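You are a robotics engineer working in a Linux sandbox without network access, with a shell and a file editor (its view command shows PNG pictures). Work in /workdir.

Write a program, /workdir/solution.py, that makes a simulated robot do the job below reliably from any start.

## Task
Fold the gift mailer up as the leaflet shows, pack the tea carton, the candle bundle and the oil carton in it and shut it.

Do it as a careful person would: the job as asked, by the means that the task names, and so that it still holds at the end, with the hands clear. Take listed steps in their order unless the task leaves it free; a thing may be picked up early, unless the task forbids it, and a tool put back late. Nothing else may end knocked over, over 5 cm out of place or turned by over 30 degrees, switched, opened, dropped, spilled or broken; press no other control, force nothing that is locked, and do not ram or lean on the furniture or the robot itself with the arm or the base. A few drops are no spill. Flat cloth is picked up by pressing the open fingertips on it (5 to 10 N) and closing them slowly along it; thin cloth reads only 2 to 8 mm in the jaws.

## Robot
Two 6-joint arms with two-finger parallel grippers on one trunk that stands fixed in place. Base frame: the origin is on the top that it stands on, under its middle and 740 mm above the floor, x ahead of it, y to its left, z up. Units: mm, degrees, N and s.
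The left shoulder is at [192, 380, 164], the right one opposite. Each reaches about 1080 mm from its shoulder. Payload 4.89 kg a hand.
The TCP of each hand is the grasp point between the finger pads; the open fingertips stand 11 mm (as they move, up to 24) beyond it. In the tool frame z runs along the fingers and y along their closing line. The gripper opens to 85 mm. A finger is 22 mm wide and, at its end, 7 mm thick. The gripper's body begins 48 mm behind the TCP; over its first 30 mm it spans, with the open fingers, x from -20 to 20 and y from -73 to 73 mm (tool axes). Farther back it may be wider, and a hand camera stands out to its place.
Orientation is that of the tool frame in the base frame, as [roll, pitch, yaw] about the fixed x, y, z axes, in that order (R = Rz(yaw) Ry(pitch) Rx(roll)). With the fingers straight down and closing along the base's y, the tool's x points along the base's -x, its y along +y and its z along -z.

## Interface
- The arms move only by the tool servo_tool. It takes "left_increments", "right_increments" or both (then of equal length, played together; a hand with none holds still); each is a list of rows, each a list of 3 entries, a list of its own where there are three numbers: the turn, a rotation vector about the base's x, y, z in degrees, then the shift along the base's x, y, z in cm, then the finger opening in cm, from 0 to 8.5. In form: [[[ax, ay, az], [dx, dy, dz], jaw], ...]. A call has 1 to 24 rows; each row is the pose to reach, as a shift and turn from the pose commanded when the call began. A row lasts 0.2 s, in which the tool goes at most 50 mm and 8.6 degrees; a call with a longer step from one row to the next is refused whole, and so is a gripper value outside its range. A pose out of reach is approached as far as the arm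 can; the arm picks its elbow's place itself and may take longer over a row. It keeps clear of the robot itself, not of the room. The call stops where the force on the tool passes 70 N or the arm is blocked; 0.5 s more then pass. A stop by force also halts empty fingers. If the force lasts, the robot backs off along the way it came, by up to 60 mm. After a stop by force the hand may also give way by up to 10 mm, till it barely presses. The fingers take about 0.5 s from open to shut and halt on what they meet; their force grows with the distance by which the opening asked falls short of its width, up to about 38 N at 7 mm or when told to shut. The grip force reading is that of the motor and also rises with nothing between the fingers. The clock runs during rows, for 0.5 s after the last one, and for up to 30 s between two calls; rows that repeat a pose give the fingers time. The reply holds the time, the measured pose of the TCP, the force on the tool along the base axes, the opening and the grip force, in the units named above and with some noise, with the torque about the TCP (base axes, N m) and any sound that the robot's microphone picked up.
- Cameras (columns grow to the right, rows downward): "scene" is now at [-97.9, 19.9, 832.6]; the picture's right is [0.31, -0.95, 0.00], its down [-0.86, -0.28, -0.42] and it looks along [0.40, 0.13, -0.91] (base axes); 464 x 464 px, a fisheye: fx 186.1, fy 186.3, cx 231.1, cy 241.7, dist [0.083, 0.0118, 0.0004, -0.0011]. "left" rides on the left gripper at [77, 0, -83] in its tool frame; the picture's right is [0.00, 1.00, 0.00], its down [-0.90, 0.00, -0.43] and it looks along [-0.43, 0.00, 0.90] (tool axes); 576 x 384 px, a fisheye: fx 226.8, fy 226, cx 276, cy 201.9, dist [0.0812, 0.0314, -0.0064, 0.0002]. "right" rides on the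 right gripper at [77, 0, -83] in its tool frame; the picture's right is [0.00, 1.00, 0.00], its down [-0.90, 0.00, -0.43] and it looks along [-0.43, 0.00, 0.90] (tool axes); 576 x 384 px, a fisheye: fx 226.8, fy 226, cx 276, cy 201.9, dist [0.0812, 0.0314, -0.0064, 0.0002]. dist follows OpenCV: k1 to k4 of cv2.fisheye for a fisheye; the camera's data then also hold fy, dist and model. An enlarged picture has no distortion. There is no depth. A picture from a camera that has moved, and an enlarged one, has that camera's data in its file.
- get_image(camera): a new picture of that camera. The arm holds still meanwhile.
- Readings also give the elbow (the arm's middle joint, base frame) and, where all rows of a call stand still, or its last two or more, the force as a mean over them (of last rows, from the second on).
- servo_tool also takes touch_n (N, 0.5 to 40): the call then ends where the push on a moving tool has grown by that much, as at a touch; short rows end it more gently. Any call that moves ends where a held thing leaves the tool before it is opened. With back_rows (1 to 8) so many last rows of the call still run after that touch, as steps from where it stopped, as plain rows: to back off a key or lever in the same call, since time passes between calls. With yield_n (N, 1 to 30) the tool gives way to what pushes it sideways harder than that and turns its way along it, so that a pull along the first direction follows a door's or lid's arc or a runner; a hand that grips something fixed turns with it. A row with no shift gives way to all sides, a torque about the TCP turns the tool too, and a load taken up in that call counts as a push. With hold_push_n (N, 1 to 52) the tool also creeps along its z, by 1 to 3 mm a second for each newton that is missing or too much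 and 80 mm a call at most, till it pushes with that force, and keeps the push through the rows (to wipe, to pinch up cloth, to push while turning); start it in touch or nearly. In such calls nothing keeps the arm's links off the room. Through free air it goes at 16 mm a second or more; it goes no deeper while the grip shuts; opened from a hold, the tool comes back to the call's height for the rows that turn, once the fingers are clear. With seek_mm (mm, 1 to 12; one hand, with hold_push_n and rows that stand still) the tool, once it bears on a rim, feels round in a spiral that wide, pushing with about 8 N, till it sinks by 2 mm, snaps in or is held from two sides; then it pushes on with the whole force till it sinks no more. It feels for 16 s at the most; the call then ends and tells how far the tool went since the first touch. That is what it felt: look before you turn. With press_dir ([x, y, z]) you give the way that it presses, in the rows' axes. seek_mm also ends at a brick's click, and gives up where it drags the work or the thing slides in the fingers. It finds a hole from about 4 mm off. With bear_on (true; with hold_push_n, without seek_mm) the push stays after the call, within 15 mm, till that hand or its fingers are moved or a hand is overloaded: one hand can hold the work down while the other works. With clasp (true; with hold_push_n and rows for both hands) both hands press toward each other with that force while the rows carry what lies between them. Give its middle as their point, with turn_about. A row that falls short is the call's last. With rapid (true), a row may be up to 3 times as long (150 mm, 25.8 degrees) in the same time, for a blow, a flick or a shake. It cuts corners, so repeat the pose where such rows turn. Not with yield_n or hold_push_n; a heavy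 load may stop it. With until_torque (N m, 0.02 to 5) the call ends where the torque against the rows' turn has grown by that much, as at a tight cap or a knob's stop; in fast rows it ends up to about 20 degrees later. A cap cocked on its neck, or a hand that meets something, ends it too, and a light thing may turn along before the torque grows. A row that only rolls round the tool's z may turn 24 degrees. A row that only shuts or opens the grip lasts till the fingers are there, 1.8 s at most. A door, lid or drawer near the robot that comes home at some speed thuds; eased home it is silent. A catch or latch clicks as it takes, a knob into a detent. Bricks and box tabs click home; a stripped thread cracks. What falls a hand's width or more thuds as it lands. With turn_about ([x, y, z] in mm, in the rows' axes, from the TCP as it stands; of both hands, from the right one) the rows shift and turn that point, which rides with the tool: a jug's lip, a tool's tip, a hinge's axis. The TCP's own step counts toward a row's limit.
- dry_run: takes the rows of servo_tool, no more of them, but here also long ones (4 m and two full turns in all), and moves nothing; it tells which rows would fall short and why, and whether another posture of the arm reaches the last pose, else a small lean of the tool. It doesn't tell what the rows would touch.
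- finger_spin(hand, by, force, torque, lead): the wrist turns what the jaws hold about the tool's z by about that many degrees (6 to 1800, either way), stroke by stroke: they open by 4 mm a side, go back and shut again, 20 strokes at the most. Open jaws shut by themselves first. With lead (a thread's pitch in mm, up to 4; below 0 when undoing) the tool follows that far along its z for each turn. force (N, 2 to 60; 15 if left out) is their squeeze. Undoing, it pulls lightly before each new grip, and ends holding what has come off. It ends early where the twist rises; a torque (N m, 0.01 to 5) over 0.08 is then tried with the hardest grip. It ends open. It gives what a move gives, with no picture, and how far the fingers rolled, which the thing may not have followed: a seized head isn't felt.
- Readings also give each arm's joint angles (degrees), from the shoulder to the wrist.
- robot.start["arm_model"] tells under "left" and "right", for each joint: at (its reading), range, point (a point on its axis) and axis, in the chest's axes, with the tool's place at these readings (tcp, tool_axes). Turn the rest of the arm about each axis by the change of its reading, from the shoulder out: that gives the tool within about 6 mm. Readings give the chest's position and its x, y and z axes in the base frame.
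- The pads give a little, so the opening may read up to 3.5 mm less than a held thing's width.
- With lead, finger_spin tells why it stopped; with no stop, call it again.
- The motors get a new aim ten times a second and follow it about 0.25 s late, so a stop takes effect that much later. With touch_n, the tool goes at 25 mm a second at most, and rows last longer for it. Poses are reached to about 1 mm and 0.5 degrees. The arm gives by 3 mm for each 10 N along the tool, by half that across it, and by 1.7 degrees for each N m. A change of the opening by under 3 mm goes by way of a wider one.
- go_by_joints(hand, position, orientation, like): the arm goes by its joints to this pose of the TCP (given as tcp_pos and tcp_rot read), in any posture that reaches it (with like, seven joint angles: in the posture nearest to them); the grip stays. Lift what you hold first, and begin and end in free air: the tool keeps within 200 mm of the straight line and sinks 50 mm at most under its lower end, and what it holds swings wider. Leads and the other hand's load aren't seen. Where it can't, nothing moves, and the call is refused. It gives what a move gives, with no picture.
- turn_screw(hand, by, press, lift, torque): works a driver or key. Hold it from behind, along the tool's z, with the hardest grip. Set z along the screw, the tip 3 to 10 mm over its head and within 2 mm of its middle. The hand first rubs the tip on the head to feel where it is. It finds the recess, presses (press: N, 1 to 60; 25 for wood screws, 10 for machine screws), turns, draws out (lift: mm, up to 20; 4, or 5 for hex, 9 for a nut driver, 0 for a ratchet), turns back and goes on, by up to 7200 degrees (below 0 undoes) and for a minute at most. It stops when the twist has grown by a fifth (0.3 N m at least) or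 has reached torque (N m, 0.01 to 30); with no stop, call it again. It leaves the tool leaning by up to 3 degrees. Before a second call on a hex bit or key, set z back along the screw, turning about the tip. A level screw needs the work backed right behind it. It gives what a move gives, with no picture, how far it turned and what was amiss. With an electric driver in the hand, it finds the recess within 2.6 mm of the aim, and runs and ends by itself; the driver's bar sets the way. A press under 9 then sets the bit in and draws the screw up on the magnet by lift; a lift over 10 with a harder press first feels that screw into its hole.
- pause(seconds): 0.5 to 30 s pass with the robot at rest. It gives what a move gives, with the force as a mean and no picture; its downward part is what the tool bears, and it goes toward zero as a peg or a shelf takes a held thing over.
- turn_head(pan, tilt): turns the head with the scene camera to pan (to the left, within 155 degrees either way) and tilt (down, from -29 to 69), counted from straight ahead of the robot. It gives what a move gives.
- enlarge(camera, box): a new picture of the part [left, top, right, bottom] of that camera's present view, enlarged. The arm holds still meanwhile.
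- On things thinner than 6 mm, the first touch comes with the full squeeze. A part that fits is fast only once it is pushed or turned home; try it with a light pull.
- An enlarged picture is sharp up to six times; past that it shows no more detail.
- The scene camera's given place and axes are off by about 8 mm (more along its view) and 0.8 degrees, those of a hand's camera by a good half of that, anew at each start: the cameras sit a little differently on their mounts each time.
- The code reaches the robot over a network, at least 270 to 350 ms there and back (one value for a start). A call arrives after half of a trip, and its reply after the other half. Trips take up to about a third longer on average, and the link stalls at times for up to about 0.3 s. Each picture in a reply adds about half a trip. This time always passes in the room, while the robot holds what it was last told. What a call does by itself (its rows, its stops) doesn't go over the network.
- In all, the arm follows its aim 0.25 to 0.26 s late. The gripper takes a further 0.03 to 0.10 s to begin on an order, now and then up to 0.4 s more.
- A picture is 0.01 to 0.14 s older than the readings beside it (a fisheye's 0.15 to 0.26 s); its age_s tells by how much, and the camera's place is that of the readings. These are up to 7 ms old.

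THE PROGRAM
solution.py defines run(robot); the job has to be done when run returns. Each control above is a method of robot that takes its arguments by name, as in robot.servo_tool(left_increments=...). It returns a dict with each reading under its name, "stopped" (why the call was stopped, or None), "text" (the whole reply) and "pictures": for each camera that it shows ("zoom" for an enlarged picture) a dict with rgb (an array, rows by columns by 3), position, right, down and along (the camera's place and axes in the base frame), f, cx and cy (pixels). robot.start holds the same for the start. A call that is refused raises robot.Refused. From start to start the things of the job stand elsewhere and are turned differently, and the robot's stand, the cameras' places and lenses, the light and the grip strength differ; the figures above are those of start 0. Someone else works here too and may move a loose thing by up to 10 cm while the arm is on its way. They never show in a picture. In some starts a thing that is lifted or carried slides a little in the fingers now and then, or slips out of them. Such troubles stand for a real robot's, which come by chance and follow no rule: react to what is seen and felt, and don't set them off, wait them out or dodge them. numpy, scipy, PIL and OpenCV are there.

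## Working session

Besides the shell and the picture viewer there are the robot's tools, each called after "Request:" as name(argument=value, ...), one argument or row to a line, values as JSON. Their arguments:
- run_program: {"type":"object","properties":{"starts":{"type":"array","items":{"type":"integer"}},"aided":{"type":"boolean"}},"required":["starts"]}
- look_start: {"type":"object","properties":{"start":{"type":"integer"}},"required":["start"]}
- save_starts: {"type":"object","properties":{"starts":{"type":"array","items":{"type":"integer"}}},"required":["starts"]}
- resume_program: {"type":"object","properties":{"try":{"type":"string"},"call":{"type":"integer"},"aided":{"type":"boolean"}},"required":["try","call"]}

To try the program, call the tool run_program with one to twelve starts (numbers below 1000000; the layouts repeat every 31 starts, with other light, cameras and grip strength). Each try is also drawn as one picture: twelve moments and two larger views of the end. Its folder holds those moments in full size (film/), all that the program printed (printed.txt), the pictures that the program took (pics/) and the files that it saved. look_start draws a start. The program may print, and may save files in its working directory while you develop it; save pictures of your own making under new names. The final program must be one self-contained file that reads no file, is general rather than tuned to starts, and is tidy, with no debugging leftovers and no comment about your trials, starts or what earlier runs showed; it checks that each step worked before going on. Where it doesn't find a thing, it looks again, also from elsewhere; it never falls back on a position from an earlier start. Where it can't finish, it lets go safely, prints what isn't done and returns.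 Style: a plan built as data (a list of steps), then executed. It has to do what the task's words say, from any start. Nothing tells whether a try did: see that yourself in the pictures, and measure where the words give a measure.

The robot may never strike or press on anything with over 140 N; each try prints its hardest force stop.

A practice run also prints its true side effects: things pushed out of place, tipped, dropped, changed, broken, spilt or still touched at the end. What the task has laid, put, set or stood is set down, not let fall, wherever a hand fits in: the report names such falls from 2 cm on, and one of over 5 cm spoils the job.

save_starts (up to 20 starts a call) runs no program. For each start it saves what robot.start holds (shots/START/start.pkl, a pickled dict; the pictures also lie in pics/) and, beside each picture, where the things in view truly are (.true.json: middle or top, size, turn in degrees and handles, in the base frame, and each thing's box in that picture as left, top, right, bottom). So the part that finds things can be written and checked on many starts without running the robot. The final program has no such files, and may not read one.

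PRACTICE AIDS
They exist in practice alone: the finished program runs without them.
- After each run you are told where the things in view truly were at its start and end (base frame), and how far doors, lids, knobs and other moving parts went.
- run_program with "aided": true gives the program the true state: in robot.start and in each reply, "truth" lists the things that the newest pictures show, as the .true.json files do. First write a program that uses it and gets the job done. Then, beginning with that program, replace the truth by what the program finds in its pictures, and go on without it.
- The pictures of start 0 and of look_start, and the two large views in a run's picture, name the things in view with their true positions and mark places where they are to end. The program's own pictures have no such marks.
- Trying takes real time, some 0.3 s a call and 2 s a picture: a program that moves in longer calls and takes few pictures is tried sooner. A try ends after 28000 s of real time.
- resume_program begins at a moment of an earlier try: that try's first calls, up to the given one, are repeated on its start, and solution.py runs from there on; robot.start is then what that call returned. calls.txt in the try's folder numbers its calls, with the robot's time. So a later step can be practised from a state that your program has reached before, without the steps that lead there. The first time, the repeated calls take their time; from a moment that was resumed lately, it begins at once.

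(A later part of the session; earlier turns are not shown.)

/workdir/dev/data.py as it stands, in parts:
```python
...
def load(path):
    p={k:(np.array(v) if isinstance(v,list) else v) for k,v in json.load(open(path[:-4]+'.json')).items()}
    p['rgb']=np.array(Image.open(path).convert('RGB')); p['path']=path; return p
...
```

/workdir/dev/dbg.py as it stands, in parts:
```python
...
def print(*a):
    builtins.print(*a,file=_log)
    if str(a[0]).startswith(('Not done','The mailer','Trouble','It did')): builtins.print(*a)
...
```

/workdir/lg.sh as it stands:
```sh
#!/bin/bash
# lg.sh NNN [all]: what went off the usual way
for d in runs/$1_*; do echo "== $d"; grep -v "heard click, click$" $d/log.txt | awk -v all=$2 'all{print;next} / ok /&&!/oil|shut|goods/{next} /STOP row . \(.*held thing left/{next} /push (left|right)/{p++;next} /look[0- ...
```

```bash
cd /workdir; ./lg.sh 088 | grep -v "find the mailer\|pack the oil carton tea\|The mailer is folded" | sed 's/ok tuck the flap in and shut the lid//'
```

```text
== runs/088_start45
[390] t=981  tea [-23,32,13] y-180 t0 | can [-24,-30,13] y-179 t0 | oil [64,1,15] y-90 t0
3 pushes
== runs/088_start49
 [251] no oil
[366] t=924  tea [-25,34,13] y0 t0 | can [-25,-27,13] y2 t0 | oil [61,3,15] y89 t0
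1 pushes
== runs/088_start53
 [34] find tea [-2.0,-22.0,2.0] 6.6
 [34] find can [-0.0,-43.0,69.0] 12.8
 [34] find oil [-1.0,-23.0,5.0] 6.8
Trouble while trying to pack the oil carton: the oil carton is not between the fingers.
 [394] no oil
[483] t=1200  tea [-20,34,13] y-180 t0 | can [-20,-29,13] y-179 t0 | oil [62,1,15] y90 t0
6 pushes
== runs/088_start62
 [293] no oil
 [300] off can 0 [-5.1,-0.3,-7.1]
[383] t=957  tea [-18,31,13] y-180 t0 | can [-20,-27,13] y-179 t0 | oil [61,2,15] y-90 t0
2 pushes
== runs/088_start63
Trouble while trying to pack the candle bundle: a finger came down on something at the candle bundle.
 [293] no can
 [299] room [79.0,16.0]
Trouble while trying to pack the candle bundle: a finger came down on something at the candle bundle.
 [306] no can
 [309] room [79.0,21.0]
Trouble while trying to pack the candle bundle: a finger came down on something at the candle bundle.
 [316] no can
 [319] room [79.0,23.0]
 [331] no oil
[433] t=1079  tea [-18,34,13] y-180 t0 | can [-20,-22,13] y-180 t0 | oil [60,2,15] y-90 t0
2 pushes
== runs/088_start64
 [360] off can 4.7 [4.8,0.4,-7.4]
[444] t=1076  tea [-22,33,13] y1 t0 | can [-23,-23,13] y1 t0 | oil [63,0,15] y90 t0
7 pushes
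== runs/088_start65
[380] t=926  tea [-23,33,13] y0 t0 | can [-23,-25,13] y1 t0 | oil [57,3,15] y90 t0
2 pushes
== runs/088_start66
[376] t=962  tea [-23,33,13] y-180 t0 | can [-20,-28,13] y-180 t0 | oil [62,3,15] y-90 t0
2 pushes
== runs/088_start68
 [45] STOP row 7 (right hand): the force on the tool passed l[-952,334,301]F[1,1,0] r[127,184,0]F[-1,0,0]
 [126] look1 err [-2.5,-1.6,0.1] [] | 389,317,y-20 
 [157] look1 err [-2.6,-1.4,-0.0] [86,-30,6,-42,-42] | 389,317,y-20 B89 LBE-42 L-31 RBE-42 T14
 [321] no oil
 [328] off can -0.9 [-6.0,0.1,-5.4]
[411] t=1008  tea [-23,33,13] y0 t0 | can [-23,-32,13] y0 t0 | oil [61,3,15] y-90 t0
3 pushes
== runs/088_start70
Trouble while trying to pack the candle bundle: a finger came down on something at the candle bundle.
 [282] no can
 [288] room [17.0,79.0]
[380] t=966  tea [-19,34,13] y0 t0 | can [-25,-25,13] y1 t0 | oil [61,2,15] y90 t0
1 pushes
== runs/088_start86
 [111] SHORT right row 8 (row 8: the arm would meet the other arm; short by 5.0 mm and 1.0 degrees)
 [112] SHORT right row 3 (row 3: the arm would meet the other arm; short by 4.0 mm and 0.0 degrees)
 [113] SHORT right row 3 (row 3: the arm would meet the other arm; short by 4.0 mm and 0.0 degrees)
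 [114] SHORT right row 3 (row 3: the arm would meet the other arm; short by 3.0 mm and 0.0 degrees)
 [115] SHORT right row 3 (row 3: the arm would meet the other arm; short by 4.0 mm and 0.0 degrees)
 [117] SHORT right row 1 (row 1: the arm would meet the other arm; short by 5.0 mm and 1.0 degrees)
 [118] SHORT right row 1 (row 1: the arm would meet the other arm; short by 38.0 mm and 0.0 degrees)
 [119] SHORT right row 1 (row 1: the arm would meet the other arm; short by 37.0 mm and 0.0 degrees)
Trouble while trying to raise the front wall: servo_tool was refused: row 1 steps farther than a row can; nothing moved.
 [120] SHORT right row 1 (row 1: the arm would meet the other arm; short by 4.0 mm and 0.0 degrees)
 [121] SHORT right row 1 (row 1: the arm would meet the other arm; short by 37.0 mm and 0.0 degrees)
While withdrawing: servo_tool was refused: row 1 steps farther than a row can; nothing moved
 [122] SHORT left row 2 (row 2: the arm would meet the other arm; short by 10.0 mm and 0.0 degrees)
 [123] SHORT left row 1 (row 1: the arm would meet the other arm; short by 33.0 mm and 0.0 degrees)
While withdrawing: servo_tool was refused: row 1 steps farther than a row can; nothing moved
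 [127] SHORT left row 1 (row 1: the arm would meet the other arm; short by 35.0 mm and 0.0 degrees)
 [128] SHORT left row 1 (row 1: the arm would meet the other arm; short by 35.0 mm and 1.0 degrees)
Trouble while trying to raise the front wall: the left hand does not get there.
 [129] SHORT left row 1 (row 1: the arm would meet the other arm; short by 4.0 mm and 0.0 degrees)
 [130] SHORT left row 1 (row 1: the arm would meet the other arm; short by 35.0 mm and 0.0 degrees)
While withdrawing: servo_tool was refused: row 1 steps farther than a row can; nothing moved
 [131] SHORT right row 1 (row 1: the arm would meet the other arm; short by 4.0 mm and 0.0 degrees)
 [132] SHORT right row 1 (row 1: the arm would meet the other arm; short by 38.0 mm and 0.0 degrees)
While withdrawing: servo_tool was refused: row 1 steps farther than a row can; nothing moved
 [136] SHORT left row 1 (row 1: the arm would meet the other arm; short by 34.0 mm and 0.0 degrees)
 [137] SHORT left row 1 (row 1: the arm would meet the other arm; short by 36.0 mm and 1.0 degrees)
Trouble while trying to raise the front wall: the left hand does not get there.
 [138] SHORT left row 1 (row 1: the arm would meet the other arm; short by 4.0 mm and 0.0 degrees)
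 [139] SHORT left row 1 (row 1: the arm would meet the other arm; short by 34.0 mm and 0.0 degrees)
While withdrawing: servo_tool was refused: row 1 steps farther than a row can; nothing moved
 [140] SHORT right row 1 (row 1: the arm would meet the other arm; short by 4.0 mm and 0.0 degrees)
 [141] SHORT right row 1 (row 1: the arm would meet the other arm; short by 37.0 mm and 0.0 degrees)
While withdrawing: servo_tool was refused: row 1 steps farther than a row can; nothing moved
 [145] SHORT left row 1 (row 1: the arm would meet the other arm; short by 34.0 mm and 0.0 degrees)
 [146] SHORT left row 1 (row 1: the arm would meet the other arm; short by 33.0 mm and 1.0 degrees)
Trouble while trying to raise the front wall: the left hand does not get there.
 [147] SHORT left row 1 (row 1: the arm would meet the other arm; short by 4.0 mm and 0.0 degrees)
 [148] SHORT left row 10 (row 10: the arm would meet the other arm; short by 12.0 mm and 3.0 degrees)
While withdrawing: servo_tool was refused: row 1 steps farther than a row can; nothing moved
 [149] SHORT right row 2 (row 2: the arm would meet the other arm; short by 12.0 mm and 0.0 degrees)
 [150] SHORT right row 1 (row 1: the arm would meet the other arm; short by 37.0 mm and 0.0 degrees)
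While withdrawing: servo_tool was refused: row 1 steps farther than a row can; nothing moved
 [154] SHORT right row 1 (row 1: the arm would meet the other arm; short by 37.0 mm and 0.0 degrees)
Trouble while trying to swing the lid up: servo_tool was refused: row 1 steps farther than a row can; nothing moved.
 [155] SHORT left row 2 (row 2: the arm would meet the other arm; short by 25.0 mm and 6.0 degrees)
 [156] SHORT right row 1 (row 1: the arm would meet the other arm; short by 4.0 mm and 0.0 degrees)
 [157] SHORT right row 1 (row 1: the arm would meet the other arm; short by 36.0 mm and 0.0 degrees)
While withdrawing: servo_tool was refused: row 1 steps farther than a row can; nothing moved
 [159] SHORT right row 1 (row 1: the arm would meet the other arm; short by 37.0 mm and 0.0 degrees)
Trouble while trying to swing the lid up: servo_tool was refused: row 1 steps farther than a row can; nothing moved.
 [160] SHORT left row 2 (row 2: the arm would meet the other arm; short by 27.0 mm and 6.0 degrees)
 [161] SHORT right row 1 (row 1: the arm would meet the other arm; short by 4.0 mm and 0.0 degrees)
 [162] SHORT right row 1 (row 1: the arm would meet the other arm; short by 37.0 mm and 0.0 degrees)
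While withdrawing: servo_tool was refused: row 1 steps farther than a row can; nothing moved
 [164] SHORT right row 1 (row 1: the arm would meet the other arm; short by 37.0 mm and 0.0 degrees)
Trouble while trying to swing the lid up: servo_tool was refused: row 1 steps farther than a row can; nothing moved.
 [165] SHORT left row 2 (row 2: the arm would meet the other arm; short by 27.0 mm and 6.0 degrees)
 [166] SHORT right row 1 (row 1: the arm would meet the other arm; short by 4.0 mm and 0.0 degrees)
 [167] SHORT right row 1 (row 1: the arm would meet the other arm; short by 36.0 mm and 0.0 degrees)
While withdrawing: servo_tool was refused: row 1 steps farther than a row can; nothing moved
 [169] SHORT right row 1 (row 1: the arm would meet the other arm; short by 37.0 mm and 0.0 degrees)
Trouble while trying to swing the lid up: servo_tool was refused: row 1 steps farther than a row can; nothing moved.
 [170] SHORT left row 2 (row 2: the arm would meet the other arm; short by 27.0 mm and 6.0 degrees)
 [171] SHORT right row 1 (row 1: the arm would meet the other arm; short by 4.0 mm and 0.0 degrees)
 [172] SHORT right row 1 (row 1: the arm would meet the other arm; short by 37.0 mm and 0.0 degrees)
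While withdrawing: servo_tool was refused: row 1 steps farther than a row can; nothing moved
 [174] SHORT right row 1 (row 1: the arm would meet the other arm; short by 37.0 mm and 0.0 degrees)
Trouble while trying to swing the lid up: servo_tool was refused: row 1 steps farther than a row can; nothing moved.
 [175] SHORT left row 2 (row 2: the arm would meet the other arm; short by 27.0 mm and 6.0 degrees)
 [176] SHORT right row 1 (row 1: the arm would meet the other arm; short by 4.0 mm and 0.0 degrees)
 [177] SHORT right row 1 (row 1: the arm would meet the other arm; short by 37.0 mm and 0.0 degrees)
While withdrawing: servo_tool was refused: row 1 steps farther than a row can; nothing moved
[177] t=332 FAILED swing the lid up 
Not done: swing the lid up; raise the back wall; fold the right back ear in; fold the right front ear in; fold the left back ear in; fold the left fro
 [178] SHORT left row 2 (row 2: the arm would meet the other arm; short by 27.0 mm and 6.0 degrees)
 [179] SHORT right row 1 (row 1: the arm would meet the other arm; short by 4.0 mm and 0.0 degrees)
 [180] SHORT right row 1 (row 1: the arm would meet the other arm; short by 36.0 mm and 0.0 degrees)
While withdrawing: servo_tool was refused: row 1 steps farther than a row can; nothing moved
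3 pushes
== runs/088_start91
Trouble while trying to raise the front wall: no hand can push the blank.
Trouble while trying to raise the front wall: no hand can push the blank.
Trouble while trying to raise the front wall: no hand can push the blank.
Trouble while trying to raise the front wall: no hand can push the blank.
Trouble while trying to raise the front wall: no hand can push the blank.
[124] t=262 FAILED raise the front wall 
Not done: raise the front wall; swing the lid up; raise the back wall; fold the right back ear in; fold the right front ear in; fold the left back ear
7 pushes
```

```bash
cd /workdir; head -12 runs/088_start86/log.txt | cut -c1-150; sed -n 100,113p runs/088_start86/calls.txt | sed 's/servo_tool/s/' | tr '\n' ';'; echo; echo; grep -E "push|look|goods" runs/088_start91/log.txt | head -16| cut -c1-130; echo; grep -h -E "push" runs/074_start60/log.txt | cut -c1-130; echo; python3 - <<'E'
import json,glob
for run in('088_start63','088_start70','088_start53'):
  last={}
  for f in sorted(glob.glob(f'/workdir/runs/{run}/snap_*.json')):
    s=json.load(open(f))
    for t in s['truth']:
        if t['name'][:3] in('can','oil') and 'pack' in s['tag']:
            k=(t['centre'],t['yaw'],t.get('tilt'))
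            if last.get(t['name'])!=k and abs(k[0][1])>150 and k[0][2]<40: print(run,f[-8:-5],t['name'],k)
            last[t['name']]=k
E
grep -h "ok raise the front" -B1 runs/0[78]*/log.txt | grep look | sed 's/.*| //; s/ F.*//' | tr '\n' ' '
```

```text
[28] t=48 ok set the camera right [[-6.24, 2.41, -7.2, 0.36, 0.14, -0.36], [-4.3, -6.3, 3.4, 0.1, -0.1, 0.0], [0.1, 0.0, 5.9, 0.0, 0.0, 0.0]]
  [32] look4 err [-0.5, 1.6, -0.2] [] | 54,-183,y-101 
  [34] find tea [1.0, -7.0, -0.0] 1.1
  [34] find can [-7.0, -6.0, 1.0] 1.3
  [34] find oil [-4.0, -5.0, -0.0] 1.5
[37] t=67 ok find the mailer and the goods [280.   0. -90.]
  [37] push right (146+200j) 180 320.0 from [53.0, -181.0, -101.0]
  [57] look3 err [-0.5, 0.6, -0.4] [] | 15,-88,y-49 
  [57] push right (70-128j) 90 288.0 from [14.0, -87.0, -49.0]
  [77] look3 err [-1.3, -0.2, -0.2] [] | 146,81,y-13 
  [77] push left (70-128j) 90 192.0 from [145.0, 81.0, -13.0]
  [111] SHORT right row 8 (row 8: the arm would meet the other arm; short by 5.0 mm and 1.0 degrees)
100 206.4 s enlarge;101 212.6 s s;102 214.1 s s;103 215.6 s s;104 217.1 s s;105 218.4 s s;106 220.5 s s;107 222.3 s s;108 227.2 s s;109 228.9 s s;110 233.8 s s;111 236.2 s s;112 237.7 s s;113 239.2 s s;

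  [31] look4 err [-0.2, 0.3, 0.2] [] | 198,299,y-175 
[41] t=84 ok find the mailer and the goods [315.   0. -90.]
  [41] push left (-137+171j) 33 224.0 from [198.0, 299.0, -175.0]
  [56] push left (-205+56j) -90 32.0 from [140.0, 261.0, -215.0]
  [67] push left (-205+56j) -90 32.0 from [140.0, 275.0, -209.0]
  [78] push left (-205-56j) 90 64.0 from [138.0, 290.0, -203.0]
  [89] push left (-205+56j) -90 32.0 from [135.0, 264.0, -213.0]
  [100] push left (-205+56j) -90 32.0 from [134.0, 278.0, -207.0]
  [110] push left (-205-56j) 90 32.0 from [132.0, 292.0, -201.0]
Trouble while trying to raise the front wall: no hand can push the blank.
  [121] look1 err [-0.1, 0.7, 0.3] [0, 0, 0] | 131,278,y153 
Trouble while trying to raise the front wall: no hand can push the blank.
  [122] look1 err [-0.1, 0.7, 0.3] [0, 0, 0] | 131,278,y153 
Trouble while trying to raise the front wall: no hand can push the blank.
  [123] look1 err [-0.1, 0.7, 0.3] [0, 0, 0] | 131,278,y153 
Trouble while trying to raise the front wall: no hand can push the blank.

  [42] push left (-137+171j) 33 96.0 from [198.0, 299.0, -175.0]
  [55] push left (-205-56j) 90 160.0 from [175.0, 277.0, -192.0]
  [68] push left (152+92j) 180 160.0 from [169.0, 215.0, -218.0]
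  [85] push left (-137+171j) 33 192.0 from [287.0, 154.0, -203.0]
  [101] push left (152-92j) 180 192.0 from [229.0, 144.0, -238.0]
  [115] push left (205+56j) 270 128.0 from [254.0, 27.0, -269.0]
  [128] push left (-110-127j) 90 160.0 from [295.0, -9.0, -291.0]

088_start63 261 candle bundle ([11.0, 675.0, 18.0], -91.0, 0)
088_start63 261 oil carton ([91.0, 677.0, 20.0], -86.0, 0)
088_start63 292 candle bundle ([40.0, 667.0, 18.0], -91.0, 0)
088_start63 305 oil carton ([95.0, 677.0, 20.0], -88.0, 0)
088_start63 315 oil carton ([97.0, 677.0, 20.0], -89.0, 0)
088_start63 331 candle bundle ([299.0, 256.0, 10.0], 146.0, 0)
088_start63 331 oil carton ([99.0, 677.0, 20.0], -89.0, 0)
088_start63 361 oil carton ([301.0, 255.0, 12.0], 146.0, 0)
088_start70 251 candle bundle ([189.0, 709.0, 18.0], 68.0, 0)
088_start70 251 oil carton ([114.0, 735.0, 20.0], 73.0, 0)
088_start70 281 candle bundle ([161.0, 719.0, 18.0], 68.0, 0)
088_start70 296 oil carton ([112.0, 736.0, 20.0], 72.0, 0)
088_start53 332 candle bundle ([258.0, -443.0, 18.0], -92.0, 0)
088_start53 332 oil carton ([338.0, -442.0, 20.0], -87.0, 0)
088_start53 367 candle bundle ([300.0, -254.0, 10.0], 34.0, 0)
088_start53 367 oil carton ([335.0, -442.0, 20.0], -88.0, 0)
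088_start53 393 oil carton ([272.0, -438.0, 20.0], -86.0, 0)
088_start53 411 oil carton ([298.0, -254.0, 12.0], 35.0, 0)
275,374,y82  214,41,y51 262,170,y53 194,-6,y47 246,49,y46 272,229,y36 263,203,y34 232,190,y-8 283,268,y46 198,-11,y30 267,148,y43 142,0,y38 167,227,y9 211,33,y46 308,304,y28 275,170,y44 275,240,y44 295,317,y33 231,190,y-8 271,159,y45 295,275,y43 256,251,y33 280,315,y38 193,227,y13 264,138,y45 150,23,y46 218,212,y-2 230,191,y-8 272,248,y41 248,228,y31 272,250,y35 267,52,y45 269,245,y41 149,9,y40 263,184,y38 199,228,y8 283,-13,y45 278,313,y41 278,249,y43 276,247,y39 279,289,y44 141,1,y39 220,20,y41 271,236,y40 193,71,y48 260,217,y39 277,239,y44 237,189,y-8 296,276,y44 162,270,y6 
```

```bash
cd /workdir; cat dev/kin.py | cut -c1-220
```

```text
import numpy as np, pickle
from scipy.spatial.transform import Rotation as Rot
_st=pickle.load(open('/workdir/shots/0/start.pkl','rb'))
def _r(a,t):
    K=np.array([[0,-a[2],a[1]],[a[2],0,-a[0]],[-a[1],a[0],0]]); return np.eye(3)+np.sin(t)*K+(1-np.cos(t))*K@K
class Arm:
    def __init__(s,h):
        m=_st['arm_model'][h]; I=[0,1,3,4,5,6]
        s.at=np.array(m['at'])[I]; s.rng=np.array(m['range'])[I]; s.pt=np.array(m['point'])[I]+[0,0,164]
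        s.ax=np.array(m['axis'])[I]; s.ax/=np.linalg.norm(s.ax,axis=1)[:,None]
        s.tcp=np.array(m['tcp'])+[0,0,164]; s.R0=np.array(m['tool_axes']).T
    def fk(s,q):
        R=np.eye(3); t=np.zeros(3); P=[];A=[]
        for i in range(6):
            P.append(R@s.pt[i]+t); A.append(R@s.ax[i])
            Ri=_r(s.ax[i],np.radians(q[i]-s.at[i])); t=t+R@(s.pt[i]-Ri@s.pt[i]); R=R@Ri
        return R@s.tcp+t,R@s.R0,np.array(P),np.array(A)
    def ik(s,p,R,q):
        q=np.array(q,float)
        for it in range(60):
            p1,R1,P,A=s.fk(q); e=np.r_[p-p1,300*Rot.from_matrix(R@R1.T).as_rotvec()]
            if np.linalg.norm(e)<0.05: break
            J=np.vstack([np.cross(A,p1-P).T,300*A.T])
            d=np.degrees(J.T@np.linalg.solve(J@J.T+25*np.eye(6),e)); q+=d*min(1,15/np.abs(d).max())
        return q,np.linalg.norm(e)
    def caps(s,q):
        p,R,P,A=s.fk(q); z=R[:,2]
        w1=P[3]
        return {'sh':(P[0],P[1],62),'up':(P[1],P[2],55),'el':(P[2],P[2]+(P[3]-P[2])@A[2]*A[2],55),'fo':(P[2]+(P[3]-P[2])@A[2]*A[2],P[3],45),'w1':(P[3],P[4],45),'w2':(P[4],P[5],45),'w3':(P[5],p-z*110,42),'palm':(p-z*65-R[
def segd(a,b,c,d):
    t=np.linspace(0,1,15)[:,None]; P=a+(b-a)*t; e=d-c
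    f=np.clip((P-c)@e/max(e@e,1e-9),0,1)[:,None]; return np.linalg.norm(P-c-f*e,axis=1).min()
MAST=[(np.array([0,0,0.]),np.array([0,0,120.]),48),(np.array([0,0,120.]),np.array([-110,0,830.]),25)]
class Mock:
    """kinematics only"""
    class Refused(Exception): pass
    flip=False; quiet=float(__import__('os').environ.get('Q',0))
    def __init__(s,q,truth,gap=(85,0),verbose=True):
        s.A={h:Arm(h) for h in('left','right')}; s.q={h:np.array(v,float) for h,v in q.items()}; s.g=dict(zip(('left','right'),gap)); s.t=0; s.truth=truth; s.n=0
        s.start=s.read()
    def read(s):
        r=dict(clock=round(s.t,1),stopped=None,text='',truth=s.truth,pictures={'zoom':None,'scene':None,'left':None,'right':None})
        for h in s.A:
            p,R,_,_=s.A[h].fk(s.q[h]); r[h+'_tcp_pos']=p; r[h+'_tcp_rot']=Rot.from_matrix(R).as_euler('xyz',degrees=True)
            r[h+'_wrist_force']=np.zeros(3); r[h+'_torque']=np.zeros(3); r[h+'_finger_gap']=s.g[h]+10*(round(s.g[h],2) in (30,42,17) and Mock.item); r[h+'_gripper_force']=0; r[h+'_joint angles']=np.insert(s.q[h],2,0)
        return r
    def servo_tool(s,**k):
        rows={h:k[h+'_increments'] for h in s.A if h+'_increments' in k}; s.n+=1
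        base={h:s.A[h].fk(s.q[h])[:2] for h in rows}; bad={}
        def note(k,v):
            if k not in bad or v<bad[k]: bad[k]=v
        for i in range(len(next(iter(rows.values())))):
            for h,rw in rows.items():
                a,d,g=rw[i]; q,e=s.A[h].ik(base[h][0]+10*np.array(d),Rot.from_rotvec(a,degrees=True).as_matrix()@base[h][1],s.q[h])
                if e>1: note(h+' unreachable',-e)
                if np.abs(q-s.q[h]).max()>25: note(h+' fast joint',-np.abs(q-s.q[h]).max())
                m=np.minimum(q-s.A[h].rng[:,0],s.A[h].rng[:,1]-q)
                if q[2]>154: note(h+' elbow',159-q[2])
                if m.min()<4: note(f'{h} joint{m.argmin()}',m.min())
                if min(abs(q[4]),180-abs(q[4]))<12: note(h+' wrist singular',abs(q[4]))
                s.q[h]=q; s.g[h]=g*10
            C={h:s.A[h].caps(s.q[h]) for h in s.A}
            for a,ca in C['left'].items():
                for b,cb in C['right'].items():
                    d=segd(ca[0],ca[1],cb[0],cb[1])-ca[2]-cb[2]
                    if d<(15 if a in('palm','cam','fin','w3') and b in('palm','cam','fin','w3') else 40): note(f'L.{a}-R.{b}',d)
            for h in rows:
                for a,ca in C[h].items():
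                    for mm in MAST:
                        d=segd(ca[0],ca[1],mm[0],mm[1])-ca[2]-mm[2]
                        if d<25: note(f'{h}.{a}-mast',d)
                    d=min(ca[0][2],ca[1][2])-ca[2]
                    if d<5 and a!='fin': note(f'{h}.{a}-table',d)
                    if s.flip:
                        P=ca[0]+(ca[1]-ca[0])*np.linspace(0,1,6)[:,None]
                        for y0,y1,x0 in (Mock.leaf,):
                            t=np.clip(((P[:,0]-x0)*0.58+P[:,2]*0.81),0,326); Q=np.c_[x0+t*0.58,np.clip(P[:,1],y0,y1),t*0.81]
                            d=np.linalg.norm(P-Q,axis=1).min()-ca[2]
                            if d<20: note(f'{h}.{a}-leaflet',d)
                        if P[:,0].max()+ca[2]>700: note(f'{h}.{a}-frontwall',720-P[:,0].max()-ca[2])
                    elif min(ca[0][0],ca[1][0])-ca[2]<-280: note(f'{h}.{a}-wall',min(ca[0][0],ca[1][0])-ca[2])
                    if a in('w2','w3','palm','cam','fin'):
                        for b in('sh','up'):
                            cb=C[h][b]; d=segd(ca[0],ca[1],cb[0],cb[1])-ca[2]-cb[2]
                            if d<70: note(f"{h}.{a}-own {b}",d)
            s.t+=0.2
        s.t+=0.9
        if Mock.quiet: bad={k:v for k,v in bad.items() if v<(2 if 'elbow' in k or 'joint' in k else Mock.quiet)}
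        if bad and Mock.quiet: print(f'   !! {s.n} {Mock.where()}:',', '.join(f'{k} {v:.0f}' for k,v in sorted(bad.items(),key=lambda x:x[1])[:3]))
        elif bad: print(f'   !! call {s.n}:',', '.join(f'{k} {v:.0f}' for k,v in bad.items()),{h:np.round(s.q[h]).tolist() for h in rows})
        return dict(s.read(),stopped=None,heard='click, click' if 'hold_push_n' in k and 'roll_side' in Mock.where() else None)
    def get_image(s,**k): return s.read()
    def enlarge(s,**k): return s.read()
    def turn_head(s,**k): return s.read()
    def pause(s,**k): s.t+=k['seconds']; return s.read()
```

```bash
cd /workdir; wc -l src/*.py; cat src/a_base.py src/c_arms.py
```

```text
  164 src/a_base.py
  296 src/b_see.py
  246 src/c_arms.py
  140 src/d_job.py
  206 src/e_slide.py
  267 src/f_fold.py
  206 src/g_pack.py
  102 src/h_lid.py
   99 src/i_plan.py
 1726 total
"""Fold the gift mailer as its leaflet shows, pack the three goods and shut the lid.

Units are mm, degrees, N and s. A heading is an angle about the vertical. The mailer's own axes start
in the middle of its floor: u runs along the front wall, v toward the lid, z up.
"""
import math
import re
from collections import namedtuple
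from functools import partial

import cv2
import numpy as np
from scipy.optimize import least_squares
from scipy.spatial.transform import Rotation

LEFT, RIGHT, SCENE = 'left', 'right', 'scene'
X, Y, Z = np.eye(3)

# A pose of the point between the fingertips, the gap between them, and the mm per row on the way there.
Key = namedtuple('Key', 'tip R gap step', defaults=(0, 45))


class Trouble(Exception):
    """A step went wrong in a way that a fresh try may mend."""


# ---------------------------------------------------------------- geometry

def vec(*values):
    return np.array(values, float)


def norm(v, axis=None):
    return np.linalg.norm(v, axis=axis)


def cos(angle):
    return math.cos(math.radians(angle))


def sin(angle):
    return math.sin(math.radians(angle))


def wrap(angle):
    return (angle + 180) % 360 - 180


def ramp(value, start, end):
    """0 at start, 1 at end."""
    return float(np.clip((value - start) / (end - start), 0, 1))


def toward(angle):
    """The level unit vector with this heading."""
    return vec(cos(angle), sin(angle), 0)


def heading(d):
    return math.degrees(math.atan2(d[1], d[0]))


def turn(vector):
    """The rotation matrix of a rotation vector."""
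    return Rotation.from_rotvec(vector, degrees=True).as_matrix()


class Frame:
    """A place and heading on the table."""

    def __init__(self, x, y, yaw):
        self.c, self.yaw, self.R = vec(x, y, 0), yaw, turn(Z * yaw)
        self.row = vec(x, y, yaw)

    def __call__(self, *p):
        return self.c + np.asarray(p if len(p) == 3 else p[0], float) @ self.R.T

    def local(self, p):
        return (p - self.c) @ self.R

    def key(self, p, R, gap=0, step=45):
        """A key pose of the fingertips, given in this frame."""
        return Key(self(p), self.R @ R, gap, step)

    def between(self, other, share):
        return Frame(*(self.row + share * vec(*(other.c - self.c)[:2], wrap(other.yaw - self.yaw))))

    def near(self, other, mm, degrees):
        return norm(other.c - self.c) <= mm and abs(wrap(other.yaw - self.yaw)) <= degrees


# ---------------------------------------------------------------- the mailer's shape

Panel = namedtuple('Panel', 'parent heading hinge outline')
CARD = 3.0
SIDES = {'left': -1, 'right': 1}


def mirrored(half):
    return half + [(-u, v) for u, v in half[::-1]]


def blank_panels():
    """Each panel of the flat blank: its hinge lies that far out along that heading."""
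    panels = {
        'floor': Panel(None, 0, 0, mirrored([(98, -61.5), (98, 61.5)])),
        'front': Panel('floor', -90, 61.5, mirrored([(95, -128), (95, -61.5)])),
        'back': Panel('floor', 90, 61.5, mirrored([(95, 61.5), (95, 129.5)])),
        'lid': Panel('back', 90, 129.5, mirrored([(87.5, 129.5), (87.5, 249)])),
        'tuck': Panel('lid', 90, 249, mirrored([(82.5, 249), (82.5, 293), (77, 306), (64, 311)])),
    }
    ear = [(94, 64.5), (152, 64.5), (152, 112), (128, 125), (94, 127)]
    wing = [(87, 132), (97, 133), (116, 145), (137, 170), (146, 186), (146, 222), (87, 242)]

    def strip(a, b, half):
        return [(a, -half), (b, -half), (b, half), (a, half)]

    for side, s in SIDES.items():
        for name, parent, hinge, outline in (
                ('front ear', 'front', 94, [(u, -v) for u, v in ear[::-1]]),
                ('back ear', 'back', 94, ear),
                ('wing', 'lid', 87, wing),
                ('outer', 'floor', 98.5, strip(98.5, 166.5, 63)),
                ('top', side + ' outer', 166.5, strip(166.5, 173.5, 60)),
                ('inner', side + ' top', 173.5, strip(173.5, 238.3, 56))):
            panels[f'{side} {name}'] = Panel(parent, 90 - 90 * s, hinge, [(u * s, v) for u, v in outline[::s]])
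    return panels


PANELS = blank_panels()
NAMES = list(PANELS)
SLOTS = [vec(91.8 * s, v * t, 0) for s in (-1, 1) for t in (-1, 1) for v in (26, 33, 40)]


def panel_places(frame, angles):
    """For each panel the rotation and shift that take it from the flat blank to where it is."""
    places = {'floor': (frame.R, frame.c + Z * CARD / 2)}
    for name in NAMES[1:]:
        panel = PANELS[name]
        R, t = places[panel.parent]
        fold, hinge = turn(toward(panel.heading - 90) * angles[name]), toward(panel.heading) * panel.hinge
        places[name] = (R @ fold, t + R @ (hinge - fold @ hinge))
    return places


def carried_by(name):
    """This panel and all that hang on it."""
    return [name] + [n for child in NAMES if PANELS[child].parent == name for n in carried_by(child)]


def edge_marks():
    """Points along every edge, crease and slot of the blank: panel number, place, direction."""
    marks = [(0, p, Y) for p in SLOTS]
    for number, panel in enumerate(PANELS.values()):
        corners = np.array([(u, v, 0.) for u, v in panel.outline])
        for a, b in zip(corners, np.roll(corners, -1, 0)):
            count = round(norm(b - a) / 14)
            marks += [(number, a + (b - a) * (i + 0.5) / count, (b - a) / norm(b - a)) for i in range(count)]
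    return [np.array(column) for column in zip(*marks)]


MARK_PANEL, MARK_PLACE, MARK_WAY = edge_marks()
MARK_HANGS = np.array([np.isin(MARK_PANEL, [NAMES.index(n) for n in carried_by(name)]) for name in NAMES])


# ---------------------------------------------------------------- the arms

WRIST = 266


def aim(camera, lean=0, to=0):
    """The tool pointing down with its camera at one heading, then leaned with its wrist toward another."""
    x = toward(camera)
    return turn(toward(to + 90) * lean) @ np.column_stack([x, np.cross(-Z, x), -Z])


def tip_length(gap):
    """How far the fingertips stand beyond the TCP."""
    return float(np.interp(gap, [0, 10, 20, 30, 45, 60, 72, 85], [23.9, 24.1, 24, 23.4, 21.7, 19, 15.7, 11]))


def behind(point, way, R):
    """The middle of the shut fingertips when their corner that leads along way is at point."""
    return point - sum(np.sign(axis @ way) * half * axis
                       for axis, half in ((R[:, 0], 11), (R[:, 1], 7)) if abs(axis @ way) > 0.02)


def droop(R, gap=0):
    """How far the lowest corner of leaning fingertips hangs below their middle."""
    x, y, z = abs(R[2])
    return 11 * x + (3.5 + gap / 2) * y + 3.5 * (math.hypot(y, z) - z)


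class Rig:
    """The robot and its newest readings."""

    def __init__(self, robot):
        self.robot, self.reading, self.clicks = robot, robot.start, 0
        self.hands = {LEFT: Hand(self, LEFT, 1), RIGHT: Hand(self, RIGHT, -1)}

    def call(self, control, **arguments):
        try:
            reply = getattr(self.robot, control)(**arguments)
        except self.robot.Refused as refusal:
            raise Trouble(f'{control} was refused: {refusal}') from refusal
        if 'left_tcp_pos' in reply:
            self.reading = reply
        self.clicks += str(reply.get('heard')).count('click')
        return reply

    def pause(self, seconds):
        self.call('pause', seconds=seconds)

    def play(self, paths, **options):
        """Send hands along their rows. After a stop, tell why and how many rows were done."""
        count = max(map(len, paths.values()))
        for first in range(0, count, 24):
            numbers = range(first, min(count, first + 24))
            rows = {hand: [path[min(i, len(path) - 1)] for i in numbers] for hand, path in paths.items()}
            why = self.call('servo_tool', **options, **{
                hand.name + '_increments': [hand.increment(*row) for row in rows[hand]] for hand in rows})['stopped']
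            for hand in rows:
                (hand.tcp, hand.R, hand.gap), hand.load = rows[hand][-1], 0
                if why or any(name.startswith(hand.name + ' hand out of reach') for name in self.reading):
                    hand.believe()
                elif 'hold_push_n' in options:
                    hand.tcp = hand.measured()[0]
                elif numbers.stop == count and norm(hand.force) < 1.2:
                    hand.believe(0.5)
            if why and ('passed its limit' in why or 'blocked' in why) and not self.jolted(why, rows):
                raise Trouble(why.split(';')[0])
            if why:
                row = re.search(r'row (\d+)', why)
                return why, first + (int(row.group(1)) - 1 if row else len(numbers) - 1)
        return None, count

    def jolted(self, why, moving):
        """The hand whose overload caused this stop, if all it did was to bear on the work."""
        return next((hand for hand in self.hands.values()
                     if hand.load and hand not in moving and f'({hand.name} hand)' in why), None)

    def travel(self, goals, height):
        """Move hands together through free air."""
        paths = {hand: hand.rows(hand.route(goal, height)) for hand, goal in goals.items()}
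        if paths:
            self.play(paths)


class Hand:
    """One arm, steered by key poses of its fingertips; tcp, R and gap are what it was last told."""

    def __init__(self, rig, name, side):
        self.rig, self.name, self.side = rig, name, side
        self.base = vec(60, 420 * side, 0)
        self.park = Key(vec(350, 790 * side, 300), aim(180))
        self.tcp, self.R = self.measured()
        self.gap, self.load = self.opening, 0

    @property
    def other(self):
        return self.rig.hands[RIGHT if self.name == LEFT else LEFT]

    @property
    def force(self):
        return np.array(self.rig.reading[self.name + '_wrist_force'])

    @property
    def opening(self):
        return float(np.clip(self.rig.reading[self.name + '_finger_gap'], 0, 85))

    @property
    def tip(self):
        tcp, R = self.measured()
        return tcp + R[:, 2] * tip_length(self.opening)

    @property
    def here(self):
        return Key(self.tcp + self.R[:, 2] * tip_length(self.gap), self.R, self.gap)

    def measured(self):
        tcp, angles = (self.rig.reading[self.name + part] for part in ('_tcp_pos', '_tcp_rot'))
        return np.array(tcp, float), Rotation.from_euler('xyz', angles, degrees=True).as_matrix()

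    def believe(self, share=1):
        """Take the measured pose for the commanded one, wholly or in part."""
        tcp, R = self.measured()
        share = 1 if norm(tcp - self.tcp) > 5 else share
        self.tcp = self.tcp + (tcp - self.tcp) * share
        self.R = turn(Rotation.from_matrix(R @ self.R.T).as_rotvec(degrees=True) * share) @ self.R

    def increment(self, tcp, R, gap):
        rotation = Rotation.from_matrix(R @ self.R.T).as_rotvec(degrees=True)
        return [rotation.round(3).tolist(), ((tcp - self.tcp) / 10).round(3).tolist(), round(float(gap) / 10, 3)]

    def posture(self, key):
        """The tilt of the tool and the heading of its camera, counted so as not to cross the wrist's end stop."""
        axis = np.cross(-Z, key.R[:, 2])
        tilt = axis / max(norm(axis), 1e-9) * math.degrees(math.atan2(norm(axis), -key.R[2, 2]))
        stop = self.end_stop(key.tip - key.R[:, 2] * WRIST)
        return np.r_[tilt, stop + (heading(turn(-tilt) @ key.R[:, 0]) - stop) % 360]

    def end_stop(self, wrist):
        out = (wrist - self.base)[:2]
        return heading(out) + self.side * math.degrees(math.asin(min(1, 134 / norm(out))))

    def links(self):
        """Points along the upper arm and the forearm."""
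        tcp, R = self.measured()
        wrist, elbow = tcp - R[:, 2] * (WRIST - 24), np.array(self.rig.reading[self.name + '_elbow'])
        along = self.end_stop(wrist)
        aside = toward(along - 90 * self.side) * 130
        return np.vstack([np.linspace(self.base + Z * 164, elbow, 16) + aside,
                          np.linspace(elbow, wrist - aside - toward(along) * 100, 16)])

    def ease(self, key):
        """How many degrees the wrist is from its end stop in this pose."""
        return 180 - abs(self.posture(key)[3] - self.end_stop(key.tip - key.R[:, 2] * WRIST) - 180)

    def rows(self, keys, degrees=8):
        """The rows (TCP, orientation, gap) that lead through these keys."""
        rows, last = [], self.here
        for key in keys:
            start = self.posture(last)
            change = self.posture(key) - start
            shift = key.tip - last.tip
            count = math.ceil(max(
                0.5, norm(shift - (key.R - last.R)[:, 2] * 24) / 46, norm(shift) / key.step - 1e-6,
                norm(change) / degrees + abs(change[3]) * norm(change[:3]) / 2000, abs(key.gap - last.gap) / 30))
            for share in np.arange(1, count + 1) / count:
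                posture, gap = start + change * share, last.gap + (key.gap - last.gap) * share
                R = turn(posture[:3]) @ aim(posture[3])
                rows.append((last.tip + shift * share - R[:, 2] * tip_length(gap), R, gap))
            last = key
        return rows

    def route(self, goal, height, radius=350):
        """Keys that lead to the goal round the arm's own base, at this height or more."""
        start = self.here
        keys = [start._replace(tip=vec(*start.tip[:2], min(110, height)))] if start.tip[2] < min(110, height) else []
        first, last = (key.tip - key.R[:, 2] * WRIST - self.base for key in (start, goal))
        for share in np.linspace(0, 1, int(norm((goal.tip - start.tip)[:2]) / 100) + 2):
            posture = self.posture(start) * (1 - share) + self.posture(goal) * share
            R = turn(posture[:3]) @ aim(posture[3])
            out = toward(heading(first) * (1 - share) + heading(last) * share)
            tip = self.base + out * max(radius, norm((first + (last - first) * share)[:2])) + R[:, 2] * WRIST
            tip[2] = max(height, start.tip[2] + (goal.tip[2] - start.tip[2]) * share)
            keys.append(Key(tip, R, goal.gap if share else start.gap, goal.step))
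        return keys + [goal]

    def go(self, *keys, degrees=8, holding=False, **options):
        """Move through these keys, and tell whether a touch ended it."""
        rows, jolts = self.rows(keys, degrees), 0
        for _ in range(6):
            why, done = self.rig.play({self: rows}, **options)
            if why and self.rig.jolted(why, [self]):
                if jolts:
                    raise Trouble('the work is jammed')
                jolts += 1
                self.other.believe()
                self.other.bear(self.other.load)
            elif not why or 'left the tool' not in why:
                return bool(why)
            elif holding:
                break
            tcp, R, gap = rows[done]
            self.gap = self.opening
            rows = self.rows([Key(tcp + R[:, 2] * tip_length(gap), R, gap)]) + rows[done + 1:]
        raise Trouble(f'the {self.name} hand lost its hold')

    def travel(self, goal, height=200):
        self.go(*self.route(goal, height))
        if norm(self.tip - goal.tip) > 8:
            self.believe()
            self.go(goal)
        if norm(self.tip - goal.tip) > 12:
            raise Trouble(f'the {self.name} hand does not get there')

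    def lower(self, *keys):
        """Come down through what should be free air."""
        if self.go(*keys, touch_n=6) or norm(self.tip - keys[-1].tip) > 6:
            raise Trouble(f'something is in the way of the {self.name} hand')
        self.believe()

    def shift(self, by, rows=1, **options):
        here = self.here
        return self.go(*[here._replace(tip=here.tip + by * (i + 1) / rows) for i in range(rows)], **options)

    def press(self, force, rows, by=0 * Z, **options):
        """Press straight down."""
        self.shift(by, rows, hold_push_n=force, press_dir=[0, 0, -1], **options)

    def bear(self, force):
        """Press down, and keep that push while the other hand works."""
        self.press(force, 5, bear_on=True)
        self.load = force

    def lift_off(self, height=120):
        here = self.here
        self.go(here._replace(tip=here.tip + Z * 20, step=10), here._replace(tip=here.tip + Z * height))

    def back_out(self):
        """Let go and draw the fingers out along their own line."""
        here = self.here
        if self.opening > 1.5 and self.opening > self.gap:
            here = Key(self.tip, here.R, min(85, self.opening + 10))
            self.go(here, here, here)
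        if here.tip[2] < 150:
            clear = here.tip + Z * 4 - here.R[:, 2] * 40
            self.go(here._replace(tip=here.tip + Z * 4), here._replace(tip=clear, step=10),
                    here._replace(tip=vec(*clear[:2], 190), step=25))
```

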